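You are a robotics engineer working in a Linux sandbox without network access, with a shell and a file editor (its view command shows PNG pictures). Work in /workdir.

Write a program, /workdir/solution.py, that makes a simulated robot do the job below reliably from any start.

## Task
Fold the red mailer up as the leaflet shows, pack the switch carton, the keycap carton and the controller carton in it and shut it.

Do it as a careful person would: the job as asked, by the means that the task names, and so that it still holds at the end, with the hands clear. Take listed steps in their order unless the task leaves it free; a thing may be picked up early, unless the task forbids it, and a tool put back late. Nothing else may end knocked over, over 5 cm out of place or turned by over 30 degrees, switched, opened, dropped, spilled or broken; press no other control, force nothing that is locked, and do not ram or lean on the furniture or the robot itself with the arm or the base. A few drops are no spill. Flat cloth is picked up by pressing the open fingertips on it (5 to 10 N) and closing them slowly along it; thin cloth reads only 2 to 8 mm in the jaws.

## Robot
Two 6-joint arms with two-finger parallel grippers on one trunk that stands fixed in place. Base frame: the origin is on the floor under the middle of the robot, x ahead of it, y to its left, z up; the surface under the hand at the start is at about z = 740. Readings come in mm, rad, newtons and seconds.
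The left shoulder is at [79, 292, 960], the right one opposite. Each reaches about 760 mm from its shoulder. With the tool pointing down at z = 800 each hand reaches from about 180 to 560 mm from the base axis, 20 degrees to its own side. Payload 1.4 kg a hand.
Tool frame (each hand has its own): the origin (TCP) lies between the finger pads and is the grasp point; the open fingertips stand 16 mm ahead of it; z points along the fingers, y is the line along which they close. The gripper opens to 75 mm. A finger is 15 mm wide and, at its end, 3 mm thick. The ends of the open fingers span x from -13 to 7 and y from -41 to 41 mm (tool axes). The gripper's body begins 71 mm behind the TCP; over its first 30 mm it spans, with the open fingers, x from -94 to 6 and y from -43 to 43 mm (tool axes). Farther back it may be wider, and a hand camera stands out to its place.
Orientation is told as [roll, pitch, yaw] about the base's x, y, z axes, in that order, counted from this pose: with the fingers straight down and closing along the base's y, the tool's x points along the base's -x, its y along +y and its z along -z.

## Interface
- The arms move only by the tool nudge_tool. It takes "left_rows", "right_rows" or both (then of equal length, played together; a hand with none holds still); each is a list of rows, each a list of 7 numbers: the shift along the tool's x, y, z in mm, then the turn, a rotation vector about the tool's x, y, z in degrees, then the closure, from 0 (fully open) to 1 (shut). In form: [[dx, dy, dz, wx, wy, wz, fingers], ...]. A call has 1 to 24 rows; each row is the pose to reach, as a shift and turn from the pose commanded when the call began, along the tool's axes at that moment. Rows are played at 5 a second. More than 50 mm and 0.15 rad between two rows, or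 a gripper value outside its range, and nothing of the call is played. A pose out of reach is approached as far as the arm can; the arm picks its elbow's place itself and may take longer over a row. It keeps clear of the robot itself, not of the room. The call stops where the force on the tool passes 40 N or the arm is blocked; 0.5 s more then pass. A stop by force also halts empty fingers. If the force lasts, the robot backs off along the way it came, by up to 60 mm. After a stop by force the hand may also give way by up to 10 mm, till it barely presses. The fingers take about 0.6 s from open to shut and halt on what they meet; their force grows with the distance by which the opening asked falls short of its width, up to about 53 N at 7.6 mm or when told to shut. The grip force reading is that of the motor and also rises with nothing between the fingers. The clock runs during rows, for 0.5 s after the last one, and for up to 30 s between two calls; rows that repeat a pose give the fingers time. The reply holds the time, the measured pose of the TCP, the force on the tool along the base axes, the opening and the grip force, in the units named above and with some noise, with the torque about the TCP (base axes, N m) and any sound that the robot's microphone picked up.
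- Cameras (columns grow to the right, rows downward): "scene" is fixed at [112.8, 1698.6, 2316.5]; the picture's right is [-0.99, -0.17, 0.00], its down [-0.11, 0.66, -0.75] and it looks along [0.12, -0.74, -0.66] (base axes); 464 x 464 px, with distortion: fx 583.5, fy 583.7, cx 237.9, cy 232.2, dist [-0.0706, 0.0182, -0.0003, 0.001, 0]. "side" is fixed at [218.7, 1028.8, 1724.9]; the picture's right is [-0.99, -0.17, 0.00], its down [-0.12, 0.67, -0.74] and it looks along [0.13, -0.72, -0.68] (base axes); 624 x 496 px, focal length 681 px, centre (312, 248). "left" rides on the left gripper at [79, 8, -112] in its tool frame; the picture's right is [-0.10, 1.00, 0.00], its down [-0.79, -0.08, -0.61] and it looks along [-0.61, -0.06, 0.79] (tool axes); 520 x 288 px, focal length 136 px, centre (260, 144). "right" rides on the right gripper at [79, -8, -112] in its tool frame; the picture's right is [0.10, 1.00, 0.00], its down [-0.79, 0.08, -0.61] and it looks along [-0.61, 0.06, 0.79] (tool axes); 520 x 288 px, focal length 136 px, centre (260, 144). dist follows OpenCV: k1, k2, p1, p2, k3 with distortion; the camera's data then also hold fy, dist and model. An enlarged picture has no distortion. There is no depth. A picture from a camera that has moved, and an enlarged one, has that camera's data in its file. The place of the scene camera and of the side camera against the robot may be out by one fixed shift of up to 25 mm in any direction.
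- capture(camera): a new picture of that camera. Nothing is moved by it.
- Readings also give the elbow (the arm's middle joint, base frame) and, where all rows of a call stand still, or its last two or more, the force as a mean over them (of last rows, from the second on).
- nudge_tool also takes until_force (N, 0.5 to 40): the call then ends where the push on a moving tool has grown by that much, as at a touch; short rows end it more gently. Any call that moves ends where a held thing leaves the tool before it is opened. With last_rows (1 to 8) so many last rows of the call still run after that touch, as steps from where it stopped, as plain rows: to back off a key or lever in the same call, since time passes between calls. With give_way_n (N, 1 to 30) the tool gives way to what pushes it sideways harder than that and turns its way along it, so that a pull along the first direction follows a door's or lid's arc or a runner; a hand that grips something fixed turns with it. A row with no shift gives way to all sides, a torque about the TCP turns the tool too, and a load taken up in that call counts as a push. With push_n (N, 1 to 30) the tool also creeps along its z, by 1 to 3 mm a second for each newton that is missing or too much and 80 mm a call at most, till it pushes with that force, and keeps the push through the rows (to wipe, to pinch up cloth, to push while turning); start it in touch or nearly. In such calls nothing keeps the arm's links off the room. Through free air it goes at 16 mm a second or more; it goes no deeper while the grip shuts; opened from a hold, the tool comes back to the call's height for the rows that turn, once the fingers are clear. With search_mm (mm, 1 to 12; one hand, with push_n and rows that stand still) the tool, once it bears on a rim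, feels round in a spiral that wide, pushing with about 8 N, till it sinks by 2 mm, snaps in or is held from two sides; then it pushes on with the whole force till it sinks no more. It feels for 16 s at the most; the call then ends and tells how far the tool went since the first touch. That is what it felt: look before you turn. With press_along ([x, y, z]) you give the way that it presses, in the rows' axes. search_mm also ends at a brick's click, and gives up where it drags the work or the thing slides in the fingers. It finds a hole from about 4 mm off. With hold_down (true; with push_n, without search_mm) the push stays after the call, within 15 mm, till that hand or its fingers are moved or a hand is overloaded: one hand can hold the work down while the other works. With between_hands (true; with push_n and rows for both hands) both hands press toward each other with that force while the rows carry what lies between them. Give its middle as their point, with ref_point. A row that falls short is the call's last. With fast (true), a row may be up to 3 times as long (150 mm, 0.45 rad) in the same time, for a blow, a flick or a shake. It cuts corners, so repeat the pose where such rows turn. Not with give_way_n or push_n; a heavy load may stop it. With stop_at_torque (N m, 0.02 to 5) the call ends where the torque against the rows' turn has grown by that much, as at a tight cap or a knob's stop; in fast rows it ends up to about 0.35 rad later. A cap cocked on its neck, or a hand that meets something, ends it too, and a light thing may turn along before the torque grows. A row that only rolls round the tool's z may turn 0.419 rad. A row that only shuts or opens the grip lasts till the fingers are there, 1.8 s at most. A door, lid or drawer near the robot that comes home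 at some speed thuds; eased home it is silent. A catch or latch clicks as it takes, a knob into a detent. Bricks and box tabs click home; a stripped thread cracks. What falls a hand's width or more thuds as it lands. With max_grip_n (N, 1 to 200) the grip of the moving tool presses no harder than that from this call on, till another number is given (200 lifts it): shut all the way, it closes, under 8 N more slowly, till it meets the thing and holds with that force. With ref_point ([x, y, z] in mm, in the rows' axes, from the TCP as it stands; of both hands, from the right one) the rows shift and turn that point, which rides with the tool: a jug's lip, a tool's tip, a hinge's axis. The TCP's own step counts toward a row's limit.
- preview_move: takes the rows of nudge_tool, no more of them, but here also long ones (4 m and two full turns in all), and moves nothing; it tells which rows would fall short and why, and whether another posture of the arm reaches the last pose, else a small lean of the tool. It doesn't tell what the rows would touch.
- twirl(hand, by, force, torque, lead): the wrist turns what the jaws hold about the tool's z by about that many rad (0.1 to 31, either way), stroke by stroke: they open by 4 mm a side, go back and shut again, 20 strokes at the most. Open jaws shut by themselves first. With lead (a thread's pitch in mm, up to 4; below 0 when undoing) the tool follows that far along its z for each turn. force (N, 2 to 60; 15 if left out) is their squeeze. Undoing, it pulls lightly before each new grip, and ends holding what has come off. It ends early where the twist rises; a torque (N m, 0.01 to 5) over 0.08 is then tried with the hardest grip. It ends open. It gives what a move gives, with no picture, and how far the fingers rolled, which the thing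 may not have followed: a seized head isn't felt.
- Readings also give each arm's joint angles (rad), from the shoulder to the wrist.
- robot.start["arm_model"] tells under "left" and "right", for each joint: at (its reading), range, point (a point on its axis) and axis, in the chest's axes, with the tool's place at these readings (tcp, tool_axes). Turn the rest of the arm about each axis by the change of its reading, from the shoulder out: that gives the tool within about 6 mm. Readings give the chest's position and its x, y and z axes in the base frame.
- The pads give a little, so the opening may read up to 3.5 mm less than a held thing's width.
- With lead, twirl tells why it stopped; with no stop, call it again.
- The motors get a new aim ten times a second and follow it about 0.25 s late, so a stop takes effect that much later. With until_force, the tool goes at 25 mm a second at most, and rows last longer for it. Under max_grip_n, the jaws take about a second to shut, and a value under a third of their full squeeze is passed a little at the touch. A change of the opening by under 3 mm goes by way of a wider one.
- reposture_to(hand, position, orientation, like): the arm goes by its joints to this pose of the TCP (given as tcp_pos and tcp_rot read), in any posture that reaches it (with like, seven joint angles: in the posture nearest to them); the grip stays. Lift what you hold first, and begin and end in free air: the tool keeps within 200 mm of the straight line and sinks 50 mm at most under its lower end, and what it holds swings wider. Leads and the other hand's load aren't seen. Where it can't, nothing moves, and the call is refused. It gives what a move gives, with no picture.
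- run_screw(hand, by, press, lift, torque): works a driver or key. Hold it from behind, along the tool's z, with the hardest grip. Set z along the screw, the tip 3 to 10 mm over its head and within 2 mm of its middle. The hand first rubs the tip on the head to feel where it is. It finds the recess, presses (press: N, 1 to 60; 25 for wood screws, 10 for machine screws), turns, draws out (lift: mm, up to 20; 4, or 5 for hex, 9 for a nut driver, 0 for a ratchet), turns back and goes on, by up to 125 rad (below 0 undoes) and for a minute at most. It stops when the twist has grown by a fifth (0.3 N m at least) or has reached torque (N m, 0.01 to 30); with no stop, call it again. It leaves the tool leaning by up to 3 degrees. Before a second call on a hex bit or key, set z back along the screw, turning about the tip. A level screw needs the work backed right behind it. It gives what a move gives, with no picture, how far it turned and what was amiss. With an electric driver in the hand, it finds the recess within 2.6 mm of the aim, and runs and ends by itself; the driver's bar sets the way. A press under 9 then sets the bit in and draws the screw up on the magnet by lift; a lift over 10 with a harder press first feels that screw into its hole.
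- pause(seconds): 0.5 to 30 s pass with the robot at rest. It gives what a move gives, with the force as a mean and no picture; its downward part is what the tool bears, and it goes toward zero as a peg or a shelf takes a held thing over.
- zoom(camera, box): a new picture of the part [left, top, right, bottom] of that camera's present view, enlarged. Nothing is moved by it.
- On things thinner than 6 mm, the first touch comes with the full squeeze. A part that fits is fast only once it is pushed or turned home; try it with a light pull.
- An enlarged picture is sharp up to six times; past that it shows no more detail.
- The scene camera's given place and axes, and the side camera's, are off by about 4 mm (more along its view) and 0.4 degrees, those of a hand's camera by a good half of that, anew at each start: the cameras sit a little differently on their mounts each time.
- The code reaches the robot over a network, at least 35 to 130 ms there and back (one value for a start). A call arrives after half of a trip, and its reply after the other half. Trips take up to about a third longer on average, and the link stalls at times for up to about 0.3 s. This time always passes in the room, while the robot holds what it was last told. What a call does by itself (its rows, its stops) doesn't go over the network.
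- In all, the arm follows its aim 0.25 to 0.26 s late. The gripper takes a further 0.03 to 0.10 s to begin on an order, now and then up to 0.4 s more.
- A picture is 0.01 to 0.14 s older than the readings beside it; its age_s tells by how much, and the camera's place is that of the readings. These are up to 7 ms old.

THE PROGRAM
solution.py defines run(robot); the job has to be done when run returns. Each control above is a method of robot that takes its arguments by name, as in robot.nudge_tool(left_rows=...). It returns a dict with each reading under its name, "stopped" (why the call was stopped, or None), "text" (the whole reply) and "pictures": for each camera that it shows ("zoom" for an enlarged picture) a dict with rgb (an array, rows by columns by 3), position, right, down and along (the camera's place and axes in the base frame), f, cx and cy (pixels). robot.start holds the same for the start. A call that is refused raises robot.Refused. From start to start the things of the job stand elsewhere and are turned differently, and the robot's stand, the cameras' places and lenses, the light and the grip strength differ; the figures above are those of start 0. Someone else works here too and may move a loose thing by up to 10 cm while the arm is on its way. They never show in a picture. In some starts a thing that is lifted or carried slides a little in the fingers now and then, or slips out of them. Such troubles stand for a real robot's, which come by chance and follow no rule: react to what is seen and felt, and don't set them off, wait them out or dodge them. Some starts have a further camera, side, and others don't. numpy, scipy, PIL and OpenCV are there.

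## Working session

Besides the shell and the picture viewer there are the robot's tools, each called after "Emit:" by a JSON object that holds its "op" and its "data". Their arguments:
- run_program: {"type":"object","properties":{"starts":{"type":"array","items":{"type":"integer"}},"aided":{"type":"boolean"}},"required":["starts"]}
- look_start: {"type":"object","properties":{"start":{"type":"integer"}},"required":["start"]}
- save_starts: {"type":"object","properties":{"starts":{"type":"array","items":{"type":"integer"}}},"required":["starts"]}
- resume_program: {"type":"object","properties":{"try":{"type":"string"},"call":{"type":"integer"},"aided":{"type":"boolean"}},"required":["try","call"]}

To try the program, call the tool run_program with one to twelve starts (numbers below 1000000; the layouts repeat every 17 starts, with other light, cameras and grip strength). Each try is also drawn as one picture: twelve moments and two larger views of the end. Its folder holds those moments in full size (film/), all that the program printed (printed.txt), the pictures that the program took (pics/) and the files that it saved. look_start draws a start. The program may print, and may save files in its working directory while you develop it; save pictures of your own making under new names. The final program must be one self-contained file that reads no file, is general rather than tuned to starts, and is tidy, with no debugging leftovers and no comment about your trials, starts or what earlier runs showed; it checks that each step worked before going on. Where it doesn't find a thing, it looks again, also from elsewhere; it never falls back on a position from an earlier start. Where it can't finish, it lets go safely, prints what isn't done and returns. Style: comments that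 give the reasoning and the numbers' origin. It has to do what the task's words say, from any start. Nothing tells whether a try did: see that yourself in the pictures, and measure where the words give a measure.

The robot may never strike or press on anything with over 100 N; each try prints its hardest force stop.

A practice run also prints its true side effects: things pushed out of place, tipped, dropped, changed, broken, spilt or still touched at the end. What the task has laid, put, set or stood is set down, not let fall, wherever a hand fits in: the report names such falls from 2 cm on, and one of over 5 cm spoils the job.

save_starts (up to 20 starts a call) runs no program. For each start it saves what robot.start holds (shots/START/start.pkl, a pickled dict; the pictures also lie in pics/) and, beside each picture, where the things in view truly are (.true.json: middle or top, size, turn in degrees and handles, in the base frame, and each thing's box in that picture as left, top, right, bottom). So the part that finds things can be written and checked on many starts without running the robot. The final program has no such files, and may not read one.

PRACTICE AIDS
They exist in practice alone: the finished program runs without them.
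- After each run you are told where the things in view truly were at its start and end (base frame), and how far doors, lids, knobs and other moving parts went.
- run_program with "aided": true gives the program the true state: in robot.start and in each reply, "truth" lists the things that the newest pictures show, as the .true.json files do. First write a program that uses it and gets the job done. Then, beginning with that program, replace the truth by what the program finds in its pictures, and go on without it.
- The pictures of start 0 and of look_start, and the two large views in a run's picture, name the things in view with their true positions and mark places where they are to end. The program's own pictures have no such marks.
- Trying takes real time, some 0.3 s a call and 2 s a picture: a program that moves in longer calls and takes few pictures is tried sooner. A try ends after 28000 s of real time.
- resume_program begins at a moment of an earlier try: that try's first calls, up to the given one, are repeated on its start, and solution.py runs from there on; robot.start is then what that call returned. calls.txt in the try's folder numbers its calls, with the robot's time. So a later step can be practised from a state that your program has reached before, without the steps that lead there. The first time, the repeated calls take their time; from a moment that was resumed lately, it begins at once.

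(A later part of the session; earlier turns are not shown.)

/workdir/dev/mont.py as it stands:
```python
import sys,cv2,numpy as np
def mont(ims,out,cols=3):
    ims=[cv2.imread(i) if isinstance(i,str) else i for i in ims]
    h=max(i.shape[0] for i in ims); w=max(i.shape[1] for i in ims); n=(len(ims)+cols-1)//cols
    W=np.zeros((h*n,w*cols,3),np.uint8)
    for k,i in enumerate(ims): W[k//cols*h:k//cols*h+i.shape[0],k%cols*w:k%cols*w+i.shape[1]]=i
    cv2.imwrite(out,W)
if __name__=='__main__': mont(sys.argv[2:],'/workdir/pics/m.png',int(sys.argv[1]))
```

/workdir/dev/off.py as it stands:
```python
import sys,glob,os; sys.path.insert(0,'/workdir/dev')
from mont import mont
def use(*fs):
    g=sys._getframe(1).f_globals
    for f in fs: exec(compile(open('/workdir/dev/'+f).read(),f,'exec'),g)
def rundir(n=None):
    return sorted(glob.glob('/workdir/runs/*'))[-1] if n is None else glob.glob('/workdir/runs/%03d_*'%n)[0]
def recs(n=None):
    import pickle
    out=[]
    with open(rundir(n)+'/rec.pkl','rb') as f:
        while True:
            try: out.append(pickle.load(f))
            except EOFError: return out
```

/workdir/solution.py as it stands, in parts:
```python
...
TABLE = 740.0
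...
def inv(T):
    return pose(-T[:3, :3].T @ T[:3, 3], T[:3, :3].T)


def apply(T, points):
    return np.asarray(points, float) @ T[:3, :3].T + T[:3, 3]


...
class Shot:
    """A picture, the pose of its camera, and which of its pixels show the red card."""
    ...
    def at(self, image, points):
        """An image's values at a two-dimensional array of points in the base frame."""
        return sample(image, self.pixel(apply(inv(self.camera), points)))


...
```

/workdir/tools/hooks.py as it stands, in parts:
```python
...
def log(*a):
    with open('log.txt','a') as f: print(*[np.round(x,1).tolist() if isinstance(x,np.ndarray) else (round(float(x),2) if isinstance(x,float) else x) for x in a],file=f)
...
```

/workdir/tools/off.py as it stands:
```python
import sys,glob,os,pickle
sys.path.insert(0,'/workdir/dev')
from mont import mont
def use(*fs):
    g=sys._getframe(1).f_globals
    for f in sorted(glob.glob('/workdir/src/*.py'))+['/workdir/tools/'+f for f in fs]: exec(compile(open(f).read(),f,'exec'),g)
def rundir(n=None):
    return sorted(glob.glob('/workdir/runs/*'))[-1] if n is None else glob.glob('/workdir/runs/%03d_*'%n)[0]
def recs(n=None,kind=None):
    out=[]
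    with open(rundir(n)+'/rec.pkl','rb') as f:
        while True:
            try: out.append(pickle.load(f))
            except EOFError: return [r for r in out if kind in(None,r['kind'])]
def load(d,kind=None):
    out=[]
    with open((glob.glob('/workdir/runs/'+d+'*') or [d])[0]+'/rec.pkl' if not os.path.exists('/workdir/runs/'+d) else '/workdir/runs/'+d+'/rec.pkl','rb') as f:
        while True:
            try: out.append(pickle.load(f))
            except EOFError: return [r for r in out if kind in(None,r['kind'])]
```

Emit:
{"op": "run_program", "data": {"starts": [2,14,4,15], "aided": true}}

```text
start 2: the program ran to its end; ended at 43 s after 45 calls; force stops 0; side effects: none; picture: runs/072_start2/film.png
truly, at the start (base frame, mm): red mailer middle [439.0, 47.0, 741.0], turned -107.0 degrees; switch carton middle [582.0, 276.0, 749.0], turned 173.0 degrees; red mailer inside top [443.0, 46.0, 743.0], turned -107.0 degrees; keycap carton middle [680.0, -217.0, 748.0], turned -28.0 degrees; controller carton middle [452.0, -271.0, 748.0], turned 31.0 degrees; red mailer front wall middle [362.0, 71.0, 741.0], turned to 0.0 degrees (shut 90.0, open 0.0); red mailer right inner wall middle [383.0, -131.0, 741.0], turned to -0.0 degrees (shut 90.0, open 0.0); red mailer right front ear middle [330.0, -37.0, 741.0], turned to -0.0 degrees (shut 90.0, open 0.0); red mailer right wall top middle [393.0, -101.0, 741.0], turned to -0.0 degrees (shut 90.0, open 0.0); red mailer right outer wall middle [402.0, -70.0, 741.0], turned to -0.0 degrees (shut 90.0, open 0.0); red mailer left front ear middle [397.0, 178.0, 741.0], turned to -0.0 degrees (shut 90.0, open 0.0); red mailer left outer wall middle [475.0, 164.0, 741.0], turned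 to -0.0 degrees (shut 90.0, open 0.0); red mailer right back ear middle [481.0, -84.0, 741.0], turned to 0.0 degrees (shut 90.0, open 0.0); red mailer left wall top middle [485.0, 195.0, 741.0], turned to -0.0 degrees (shut 90.0, open 0.0); red mailer back wall middle [516.0, 23.0, 741.0], turned to -0.0 degrees (shut 90.0, open 0.0); red mailer left inner wall middle [494.0, 225.0, 741.0], turned to -0.0 degrees (shut 90.0, open 0.0)
truly, at the end (base frame, mm): red mailer middle [439.0, 47.0, 741.0], turned -107.0 degrees; switch carton middle [582.0, 276.0, 749.0], turned 173.0 degrees; red mailer inside top [443.0, 46.0, 743.0], turned -107.0 degrees; keycap carton middle [680.0, -217.0, 748.0], turned -28.0 degrees; controller carton middle [452.0, -271.0, 748.0], turned 31.0 degrees; red mailer left inner wall middle [494.0, 225.0, 741.0], turned to -0.0 degrees (shut 90.0, open 0.0); red mailer right lid wing middle [561.0, -99.0, 741.0], turned to 0.0 degrees (shut 90.0, open 0.0); red mailer left front ear middle [397.0, 178.0, 741.0], turned to -0.0 degrees (shut 90.0, open 0.0); red mailer left wall top middle [485.0, 195.0, 741.0], turned to -0.0 degrees (shut 90.0, open 0.0); red mailer left outer wall middle [475.0, 164.0, 741.0], turned to -0.0 degrees (shut 90.0, open 0.0); red mailer tuck flap middle [663.0, -22.0, 741.0], turned to -0.0 degrees (shut 90.0, open 0.0); red mailer right back ear middle [481.0, -84.0, 741.0], turned to 0.0 degrees (shut 90.0, open 0.0); red mailer lid middle [591.0, 0.0, 741.0], turned to -0.0 degrees (shut 90.0, open 0.0); red mailer left back ear middle [548.0, 131.0, 741.0], turned to 0.0 degrees (shut 90.0, open 0.0); red mailer front wall middle [362.0, 71.0, 741.0], turned to 0.0 degrees (shut 90.0, open 0.0);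 red mailer back wall middle [516.0, 23.0, 741.0], turned to -0.0 degrees (shut 90.0, open 0.0)
truly, parts that move: red mailer front wall turns from 90 (shut) to 0 (open) degrees: 0 at the start, 0 to 0 on the way, 0 at the end; red mailer right inner wall turns from 90 (shut) to 0 (open) degrees: -0 at the start, -0 to -0 on the way, -0 at the end; red mailer right front ear turns from 90 (shut) to 0 (open) degrees: -0 at the start, -0 to -0 on the way, -0 at the end; red mailer right wall top turns from 90 (shut) to 0 (open) degrees: -0 at the start, -0 to -0 on the way, -0 at the end; red mailer right outer wall turns from 90 (shut) to 0 (open) degrees: -0 at the start, -0 to -0 on the way, -0 at the end; red mailer left front ear turns from 90 (shut) to 0 (open) degrees: -0 at the start, -0 to -0 on the way, -0 at the end; red mailer left outer wall turns from 90 (shut) to 0 (open) degrees: -0 at the start, -0 to -0 on the way, -0 at the end; red mailer right back ear turns from 90 (shut) to 0 (open) degrees: 0 at the start, 0 to 0 on the way, 0 at the end

start 14: the program ran to its end; ended at 48 s after 50 calls; force stops 0; side effects: none; picture: runs/072_start14/film.png
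truly, at the start (base frame, mm): red mailer middle [320.0, -44.0, 741.0], turned -111.0 degrees; switch carton middle [536.0, 284.0, 749.0], turned 168.0 degrees; red mailer inside top [324.0, -45.0, 743.0], turned -111.0 degrees; keycap carton middle [541.0, -280.0, 748.0], turned -1.0 degrees; controller carton middle [357.0, -327.0, 748.0], turned -106.0 degrees; red mailer right back ear middle [353.0, -177.0, 741.0], turned to 0.0 degrees (shut 90.0, open 0.0); red mailer right wall top middle [264.0, -188.0, 741.0], turned to -0.0 degrees (shut 90.0, open 0.0); red mailer right outer wall middle [276.0, -158.0, 741.0], turned to -0.0 degrees (shut 90.0, open 0.0); red mailer right inner wall middle [253.0, -217.0, 741.0], turned to -0.0 degrees (shut 90.0, open 0.0); red mailer right lid wing middle [432.0, -198.0, 741.0], turned to 0.0 degrees (shut 90.0, open 0.0); red mailer front wall middle [246.0, -15.0, 741.0], turned to 0.0 degrees (shut 90.0, open 0.0); red mailer left front ear middle [288.0, 90.0, 741.0], turned to -0.0 degrees (shut 90.0, open 0.0); red mailer back wall middle [396.0, -73.0, 741.0], turned to -0.0 degrees (shut 90.0, open 0.0); red mailer left outer wall middle [365.0, 70.0, 741.0], turned to -0.0 degrees (shut 90.0, open 0.0); red mailer right front ear middle [206.0, -120.0, 741.0], turned to -0.0 degrees (shut 90.0, open 0.0); red mailer left wall top middle [377.0, 100.0, 741.0], turned to -0.0 degrees (shut 90.0, open 0.0)
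truly, at the end (base frame, mm): red mailer middle [320.0, -44.0, 741.0], turned -111.0 degrees; switch carton middle [536.0, 284.0, 749.0], turned 168.0 degrees; red mailer inside top [324.0, -45.0, 743.0], turned -111.0 degrees; keycap carton middle [541.0, -280.0, 748.0], turned -1.0 degrees; controller carton middle [357.0, -327.0, 748.0], turned -106.0 degrees; red mailer right lid wing middle [432.0, -198.0, 741.0], turned to 0.0 degrees (shut 90.0, open 0.0); red mailer right back ear middle [353.0, -177.0, 741.0], turned to 0.0 degrees (shut 90.0, open 0.0); red mailer right inner wall middle [253.0, -217.0, 741.0], turned to -0.0 degrees (shut 90.0, open 0.0); red mailer right wall top middle [264.0, -188.0, 741.0], turned to -0.0 degrees (shut 90.0, open 0.0); red mailer left inner wall middle [388.0, 130.0, 741.0], turned to -0.0 degrees (shut 90.0, open 0.0); red mailer right outer wall middle [276.0, -158.0, 741.0], turned to -0.0 degrees (shut 90.0, open 0.0); red mailer left wall top middle [377.0, 100.0, 741.0], turned to -0.0 degrees (shut 90.0, open 0.0); red mailer lid middle [469.0, -102.0, 741.0], turned to -0.0 degrees (shut 90.0, open 0.0); red mailer tuck flap middle [539.0, -129.0, 741.0], turned to -0.0 degrees (shut 90.0, open 0.0); red mailer back wall middle [396.0, -73.0, 741.0], turned to -0.0 degrees (shut 90.0, open 0.0); red mailer left outer wall middle [365.0, 70.0, 741.0], turned to -0.0 degrees (shut 90.0, open 0.0)
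truly, parts that move: red mailer right back ear turns from 90 (shut) to 0 (open) degrees: 0 at the start, 0 to 0 on the way, 0 at the end; red mailer right wall top turns from 90 (shut) to 0 (open) degrees: -0 at the start, -0 to -0 on the way, -0 at the end; red mailer right outer wall turns from 90 (shut) to 0 (open) degrees: -0 at the start, -0 to -0 on the way, -0 at the end; red mailer right inner wall turns from 90 (shut) to 0 (open) degrees: -0 at the start, -0 to -0 on the way, -0 at the end; red mailer right lid wing turns from 90 (shut) to 0 (open) degrees: 0 at the start, 0 to 0 on the way, 0 at the end; red mailer front wall turns from 90 (shut) to 0 (open) degrees: 0 at the start, 0 to 0 on the way, 0 at the end; red mailer left front ear turns from 90 (shut) to 0 (open) degrees: -0 at the start, -0 to -0 on the way, -0 at the end; red mailer back wall turns from 90 (shut) to 0 (open) degrees: -0 at the start, -0 to -0 on the way, -0 at the end

start 4: the program ran to its end; ended at 50 s after 50 calls; force stops 0; side effects: none; picture: runs/072_start4/film.png
truly, at the start (base frame, mm): red mailer middle [339.0, -17.0, 741.0], turned -67.0 degrees; switch carton middle [428.0, 232.0, 749.0], turned -150.0 degrees; red mailer inside top [343.0, -16.0, 743.0], turned -67.0 degrees; keycap carton middle [439.0, -286.0, 748.0], turned 158.0 degrees; controller carton middle [204.0, -381.0, 748.0], turned 86.0 degrees; red mailer left outer wall middle [291.0, 95.0, 741.0], turned to -0.0 degrees (shut 90.0, open 0.0); red mailer left front ear middle [222.0, 55.0, 741.0], turned to -0.0 degrees (shut 90.0, open 0.0); red mailer left wall top middle [278.0, 125.0, 741.0], turned to -0.0 degrees (shut 90.0, open 0.0); red mailer right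 front ear middle [311.0, -152.0, 741.0], turned to -0.0 degrees (shut 90.0, open 0.0); red mailer right inner wall middle [413.0, -189.0, 741.0], turned to -0.0 degrees (shut 90.0, open 0.0); red mailer right wall top middle [400.0, -160.0, 741.0], turned to -0.0 degrees (shut 90.0, open 0.0); red mailer front wall middle [266.0, -49.0, 741.0], turned to 0.0 degrees (shut 90.0, open 0.0); red mailer left inner wall middle [266.0, 154.0, 741.0], turned to -0.0 degrees (shut 90.0, open 0.0); red mailer right outer wall middle [388.0, -130.0, 741.0], turned to -0.0 degrees (shut 90.0, open 0.0); red mailer left back ear middle [368.0, 117.0, 741.0], turned to 0.0 degrees (shut 90.0, open 0.0); red mailer back wall middle [414.0, 15.0, 741.0], turned to -0.0 degrees (shut 90.0, open 0.0)
truly, at the end (base frame, mm): red mailer middle [339.0, -17.0, 741.0], turned -67.0 degrees; switch carton middle [428.0, 232.0, 749.0], turned -150.0 degrees; red mailer inside top [343.0, -16.0, 743.0], turned -67.0 degrees; keycap carton middle [439.0, -286.0, 748.0], turned 158.0 degrees; controller carton middle [204.0, -381.0, 748.0], turned 86.0 degrees; red mailer right inner wall middle [413.0, -189.0, 741.0], turned to -0.0 degrees (shut 90.0, open 0.0); red mailer right wall top middle [400.0, -160.0, 741.0], turned to -0.0 degrees (shut 90.0, open 0.0); red mailer left lid wing middle [446.0, 140.0, 741.0], turned to 0.0 degrees (shut 90.0, open 0.0); red mailer right front ear middle [311.0, -152.0, 741.0], turned to -0.0 degrees (shut 90.0, open 0.0); red mailer right outer wall middle [388.0, -130.0, 741.0], turned to -0.0 degrees (shut 90.0, open 0.0); red mailer left back ear middle [368.0, 117.0, 741.0], turned to 0.0 degrees (shut 90.0, open 0.0); red mailer left inner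 wall middle [266.0, 154.0, 741.0], turned to -0.0 degrees (shut 90.0, open 0.0); red mailer left wall top middle [278.0, 125.0, 741.0], turned to -0.0 degrees (shut 90.0, open 0.0); red mailer right back ear middle [456.0, -89.0, 741.0], turned to 0.0 degrees (shut 90.0, open 0.0); red mailer left outer wall middle [291.0, 95.0, 741.0], turned to -0.0 degrees (shut 90.0, open 0.0); red mailer lid middle [486.0, 46.0, 741.0], turned to -0.0 degrees (shut 90.0, open 0.0)
truly, parts that move: red mailer left outer wall turns from 90 (shut) to 0 (open) degrees: -0 at the start, -0 to -0 on the way, -0 at the end; red mailer left front ear turns from 90 (shut) to 0 (open) degrees: -0 at the start, -0 to -0 on the way, -0 at the end; red mailer left wall top turns from 90 (shut) to 0 (open) degrees: -0 at the start, -0 to -0 on the way, -0 at the end; red mailer right front ear turns from 90 (shut) to 0 (open) degrees: -0 at the start, -0 to -0 on the way, -0 at the end; red mailer right inner wall turns from 90 (shut) to 0 (open) degrees: -0 at the start, -0 to -0 on the way, -0 at the end; red mailer right wall top turns from 90 (shut) to 0 (open) degrees: -0 at the start, -0 to -0 on the way, -0 at the end; red mailer front wall turns from 90 (shut) to 0 (open) degrees: 0 at the start, 0 to 0 on the way, 0 at the end; red mailer left inner wall turns from 90 (shut) to 0 (open) degrees: -0 at the start, -0 to -0 on the way, -0 at the end

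start 15: the program ran to its end; ended at 53 s after 50 calls; force stops 0; side effects: none; picture: runs/072_start15/film.png
truly, at the start (base frame, mm): red mailer middle [411.0, 97.0, 741.0], turned -89.0 degrees; switch carton middle [637.0, 331.0, 749.0], turned -59.0 degrees; red mailer inside top [415.0, 97.0, 743.0], turned -89.0 degrees; keycap carton middle [496.0, -133.0, 748.0], turned 67.0 degrees; controller carton middle [586.0, -184.0, 748.0], turned 20.0 degrees; red mailer left outer wall middle [408.0, 219.0, 741.0], turned to -0.0 degrees (shut 90.0, open 0.0); red mailer left front ear middle [329.0, 207.0, 741.0], turned to -0.0 degrees (shut 90.0, open 0.0); red mailer left wall top middle [407.0, 252.0, 741.0], turned to -0.0 degrees (shut 90.0, open 0.0); red mailer right front ear middle [334.0, -18.0, 741.0], turned to -0.0 degrees (shut 90.0, open 0.0); red mailer left inner wall middle [406.0, 283.0, 741.0], turned to -0.0 degrees (shut 90.0, open 0.0); red mailer right inner wall middle [415.0, -90.0, 741.0], turned to -0.0 degrees (shut 90.0, open 0.0); red mailer right wall top middle [415.0, -58.0, 741.0], turned to -0.0 degrees (shut 90.0, open 0.0); red mailer right outer wall middle [414.0, -26.0, 741.0], turned to -0.0 degrees (shut 90.0, open 0.0); red mailer left back ear middle [487.0, 211.0, 741.0], turned to 0.0 degrees (shut 90.0, open 0.0); red mailer front wall middle [331.0, 95.0, 741.0], turned to 0.0 degrees (shut 90.0, open 0.0); red mailer back wall middle [491.0, 99.0, 741.0], turned to -0.0 degrees (shut 90.0, open 0.0)
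truly, at the end (base frame, mm): red mailer middle [411.0, 97.0, 741.0], turned -89.0 degrees; switch carton middle [637.0, 331.0, 749.0], turned -59.0 degrees; red mailer inside top [415.0, 97.0, 743.0], turned -89.0 degrees; keycap carton middle [496.0, -133.0, 748.0], turned 67.0 degrees; controller carton middle [586.0, -184.0, 748.0], turned 20.0 degrees; red mailer left inner wall middle [406.0, 283.0, 741.0], turned to -0.0 degrees (shut 90.0, open 0.0); red mailer left wall top middle [407.0, 252.0, 741.0], turned to -0.0 degrees (shut 90.0, open 0.0); red mailer left outer wall middle [408.0, 219.0, 741.0], turned to -0.0 degrees (shut 90.0, open 0.0); red mailer left front ear middle [329.0, 207.0, 741.0], turned to -0.0 degrees (shut 90.0, open 0.0); red mailer left back ear middle [487.0, 211.0, 741.0], turned to 0.0 degrees (shut 90.0, open 0.0); red mailer left lid wing middle [568.0, 204.0, 741.0], turned to 0.0 degrees (shut 90.0, open 0.0); red mailer right inner wall middle [415.0, -90.0, 741.0], turned to -0.0 degrees (shut 90.0, open 0.0); red mailer front wall middle [331.0, 95.0, 741.0], turned to 0.0 degrees (shut 90.0, open 0.0); red mailer back wall middle [491.0, 99.0, 741.0], turned to -0.0 degrees (shut 90.0, open 0.0); red mailer right wall top middle [415.0, -58.0, 741.0], turned to -0.0 degrees (shut 90.0, open 0.0); red mailer lid middle [570.0, 101.0, 741.0], turned to -0.0 degrees (shut 90.0, open 0.0)
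truly, parts that move: red mailer left outer wall turns from 90 (shut) to 0 (open) degrees: -0 at the start, -0 to -0 on the way, -0 at the end; red mailer left front ear turns from 90 (shut) to 0 (open) degrees: -0 at the start, -0 to -0 on the way, -0 at the end; red mailer left wall top turns from 90 (shut) to 0 (open) degrees: -0 at the start, -0 to -0 on the way, -0 at the end; red mailer right front ear turns from 90 (shut) to 0 (open) degrees: -0 at the start, -0 to -0 on the way, -0 at the end; red mailer left inner wall turns from 90 (shut) to 0 (open) degrees: -0 at the start, -0 to -0 on the way, -0 at the end; red mailer right inner wall turns from 90 (shut) to 0 (open) degrees: -0 at the start, -0 to -0 on the way, -0 at the end; red mailer right wall top turns from 90 (shut) to 0 (open) degrees: -0 at the start, -0 to -0 on the way, -0 at the end; red mailer right outer wall turns from 90 (shut) to 0 (open) degrees: -0 at the start, -0 to -0 on the way, -0 at the end
```

```bash
cd /workdir; for d in runs/072*; do echo $d; cat $d/log.txt | cut -c1-200; done; python3 dev/mont.py 4 $(for d in runs/072*; do ls $d/pics/*zoom.png | tail -3; done); python3 -c "
import cv2;i=cv2.imread('/workdir/pics/m.png');print(i.shape)"
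```

```text
runs/072_start14
  centre left True [-2.4, -0.3, 2.2]
  centre right True [1.3, 0.4, 0.5]
  solve 16 [2.4, 2.2, 0.9, 0.3, 1.4, 1.6, 0.9, 0.9, 0.6, 0.9, 2.0, 1.5, 1.6, 1.7, 1.0, 1.6]
calibrate  [c0-29 t0+25] err -3.4 -0.8 -0.4
== saved cal call 29 t 24.9
real time 161.73 cpu 7.56
runs/072_start15
  centre left True [0.0, 0.8, 0.9]
  centre right True [-0.3, -2.1, -0.4]
  solve 16 [2.1, 2.2, 1.7, 1.3, 1.4, 1.3, 1.4, 1.3, 2.7, 1.2, 1.6, 1.2, 2.0, 1.1, 1.6, 1.1]
calibrate  [c0-29 t0+27] err -7.7 -0.5 0.4
== saved cal call 29 t 26.6
real time 163.51 cpu 7.91
runs/072_start2
  centre left True [2.1, 1.7, -1.6]
  centre right True [-5.4, -0.6, 1.8]
  solve 16 [1.3, 1.2, 0.9, 1.1, 1.0, 0.6, 1.6, 1.7, 1.4, 1.4, 0.5, 0.8, 1.2, 2.0, 1.8, 1.0]
calibrate  [c0-29 t0+25] err 0.5 9.9 1.2
== saved cal call 29 t 24.6
EXC Trouble('a pose is out of reach') [('run', 858), ('run', 853), ('move', 307), ('move_both', 319), ('play', 332), ('plan', 219)]
real time 162.31 cpu 9.38
runs/072_start4
  centre left True [-1.1, -0.1, -2.7]
  centre right True [-0.2, 0.1, 0.3]
  solve 16 [1.6, 1.9, 1.4, 1.2, 1.2, 1.9, 1.1, 1.3, 1.8, 1.7, 1.3, 1.1, 1.4, 2.2, 0.8, 0.7]
calibrate  [c0-29 t0+26] err -1.2 2.8 0.9
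== saved cal call 29 t 25.9
real time 163.84 cpu 7.87
(864, 2080, 3)
```

View /workdir/pics/m.png

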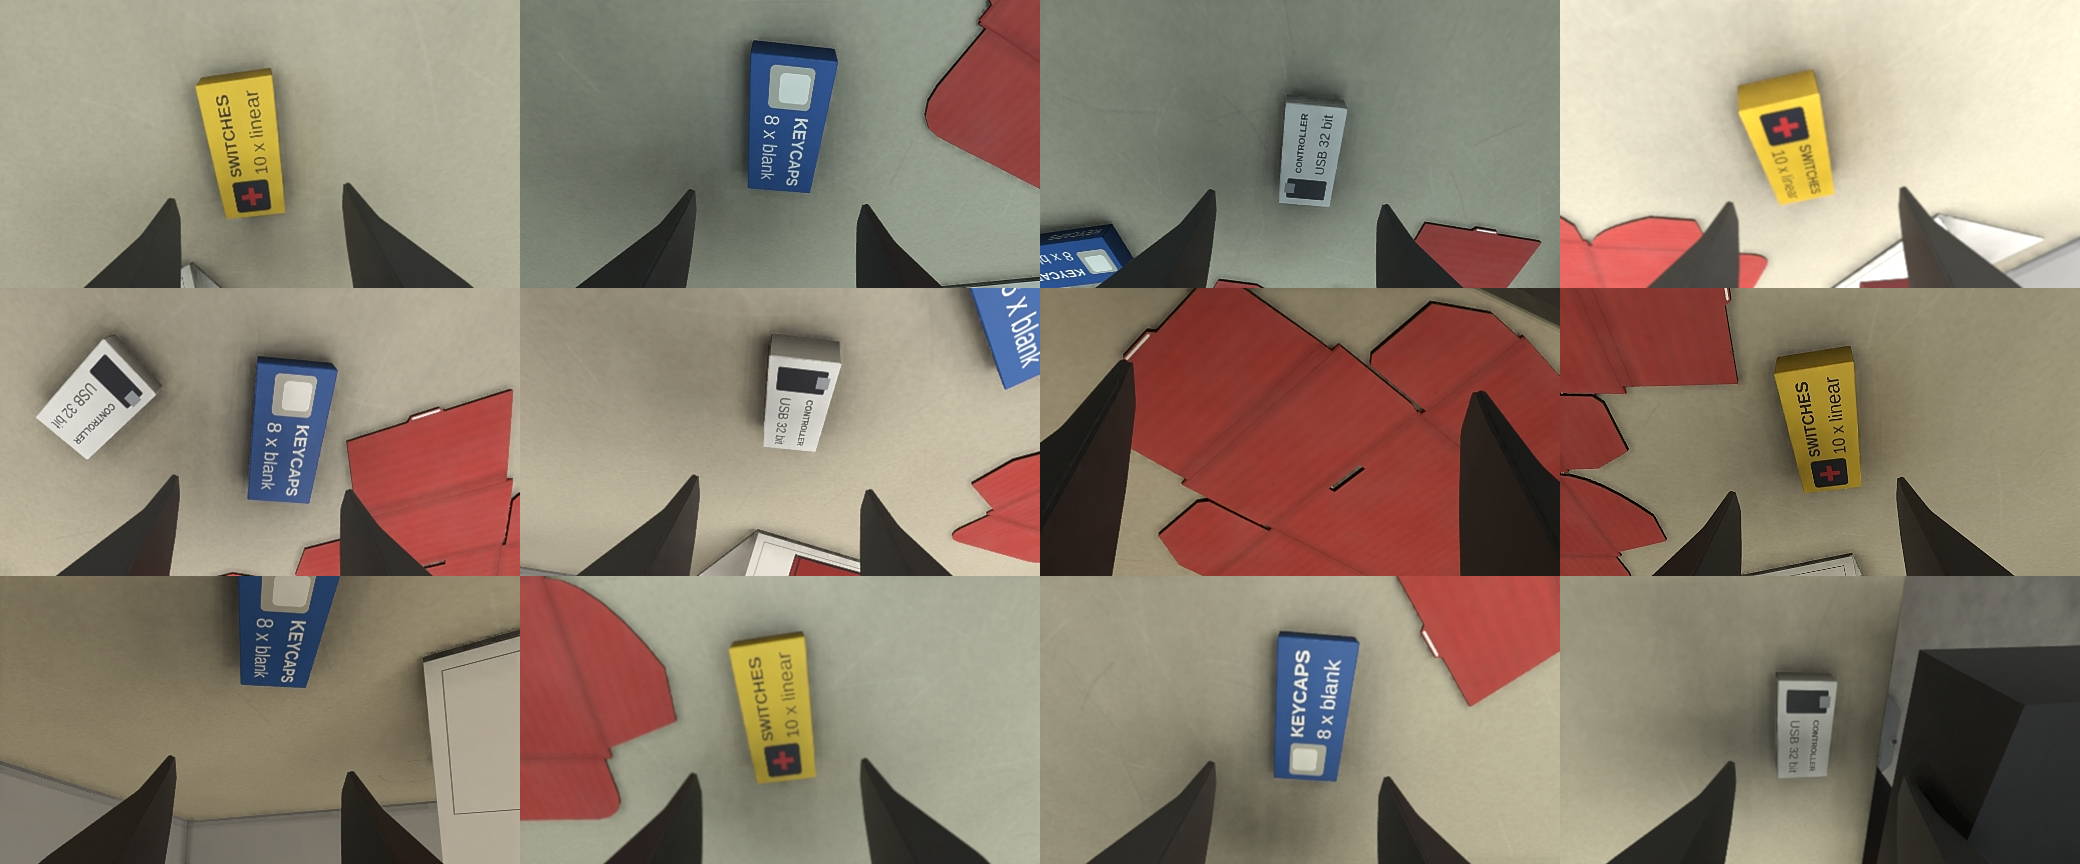

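```bash
cd /workdir; sed -n 850,854p runs/072_start2/solution.py | cut -c1-150; cat > tools/t8.py <<'EOF'
from off import *
use('hooks.py')
ims=[]
X,Y=np.meshgrid(np.arange(760,130,-2.5),np.arange(560,-560,-2.5),indexing='ij'); P=np.dstack([X,Y,0*X+TABLE+12])
for d in sys.argv[1:]:
    rs=[r for r in load(d,'shot') if r['tag']=='survey']; cs=[];ws=[]
    for r in rs:
        s=Shot(r['pic'],r['camera']); top=s.at(s.rgb,P)*(apply(inv(s.camera),P)[...,2:]>20)
        L=np.log(top+2); ok=(top[...,1]>30)&(s.at(s.background,P)>.5)&(X>300)&(X<550)&(abs(Y)<450); t=np.median(L[ok],0)
        D=L-t; c=D[...,2]-D[...,0]; valid=(top[...,1]>0)&(D.max(2)>-.8)
        if d==sys.argv[1]: ims.append(top[...,::-1].astype('u1'))
        cs.append(np.where(valid,c,np.nan))
    c=np.nanmedian(cs,0); ims.append(cv2.applyColorMap(np.clip(np.nan_to_num(c,nan=-1)*400+128,0,255).astype('u1'),cv2.COLORMAP_JET))
mont(ims,'/workdir/pics/m.png',4)
EOF
cd tools; python3 t8.py 072_start{2,4,14,15} 2>/dev/null
```

```text
        if o is None: log('no grip',k); continue
        f,p,l=o; way=grip_on(p,l,60,FULL_GAP); rig.move(h,way,way,frame=f); DEV['tag']='close '+k
        rig.shot(h); rig.shot(h,[190,45,330,165])
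        rig.move(h,Way((330,400,120),held(0,10,0)),frame=AHEAD)
```

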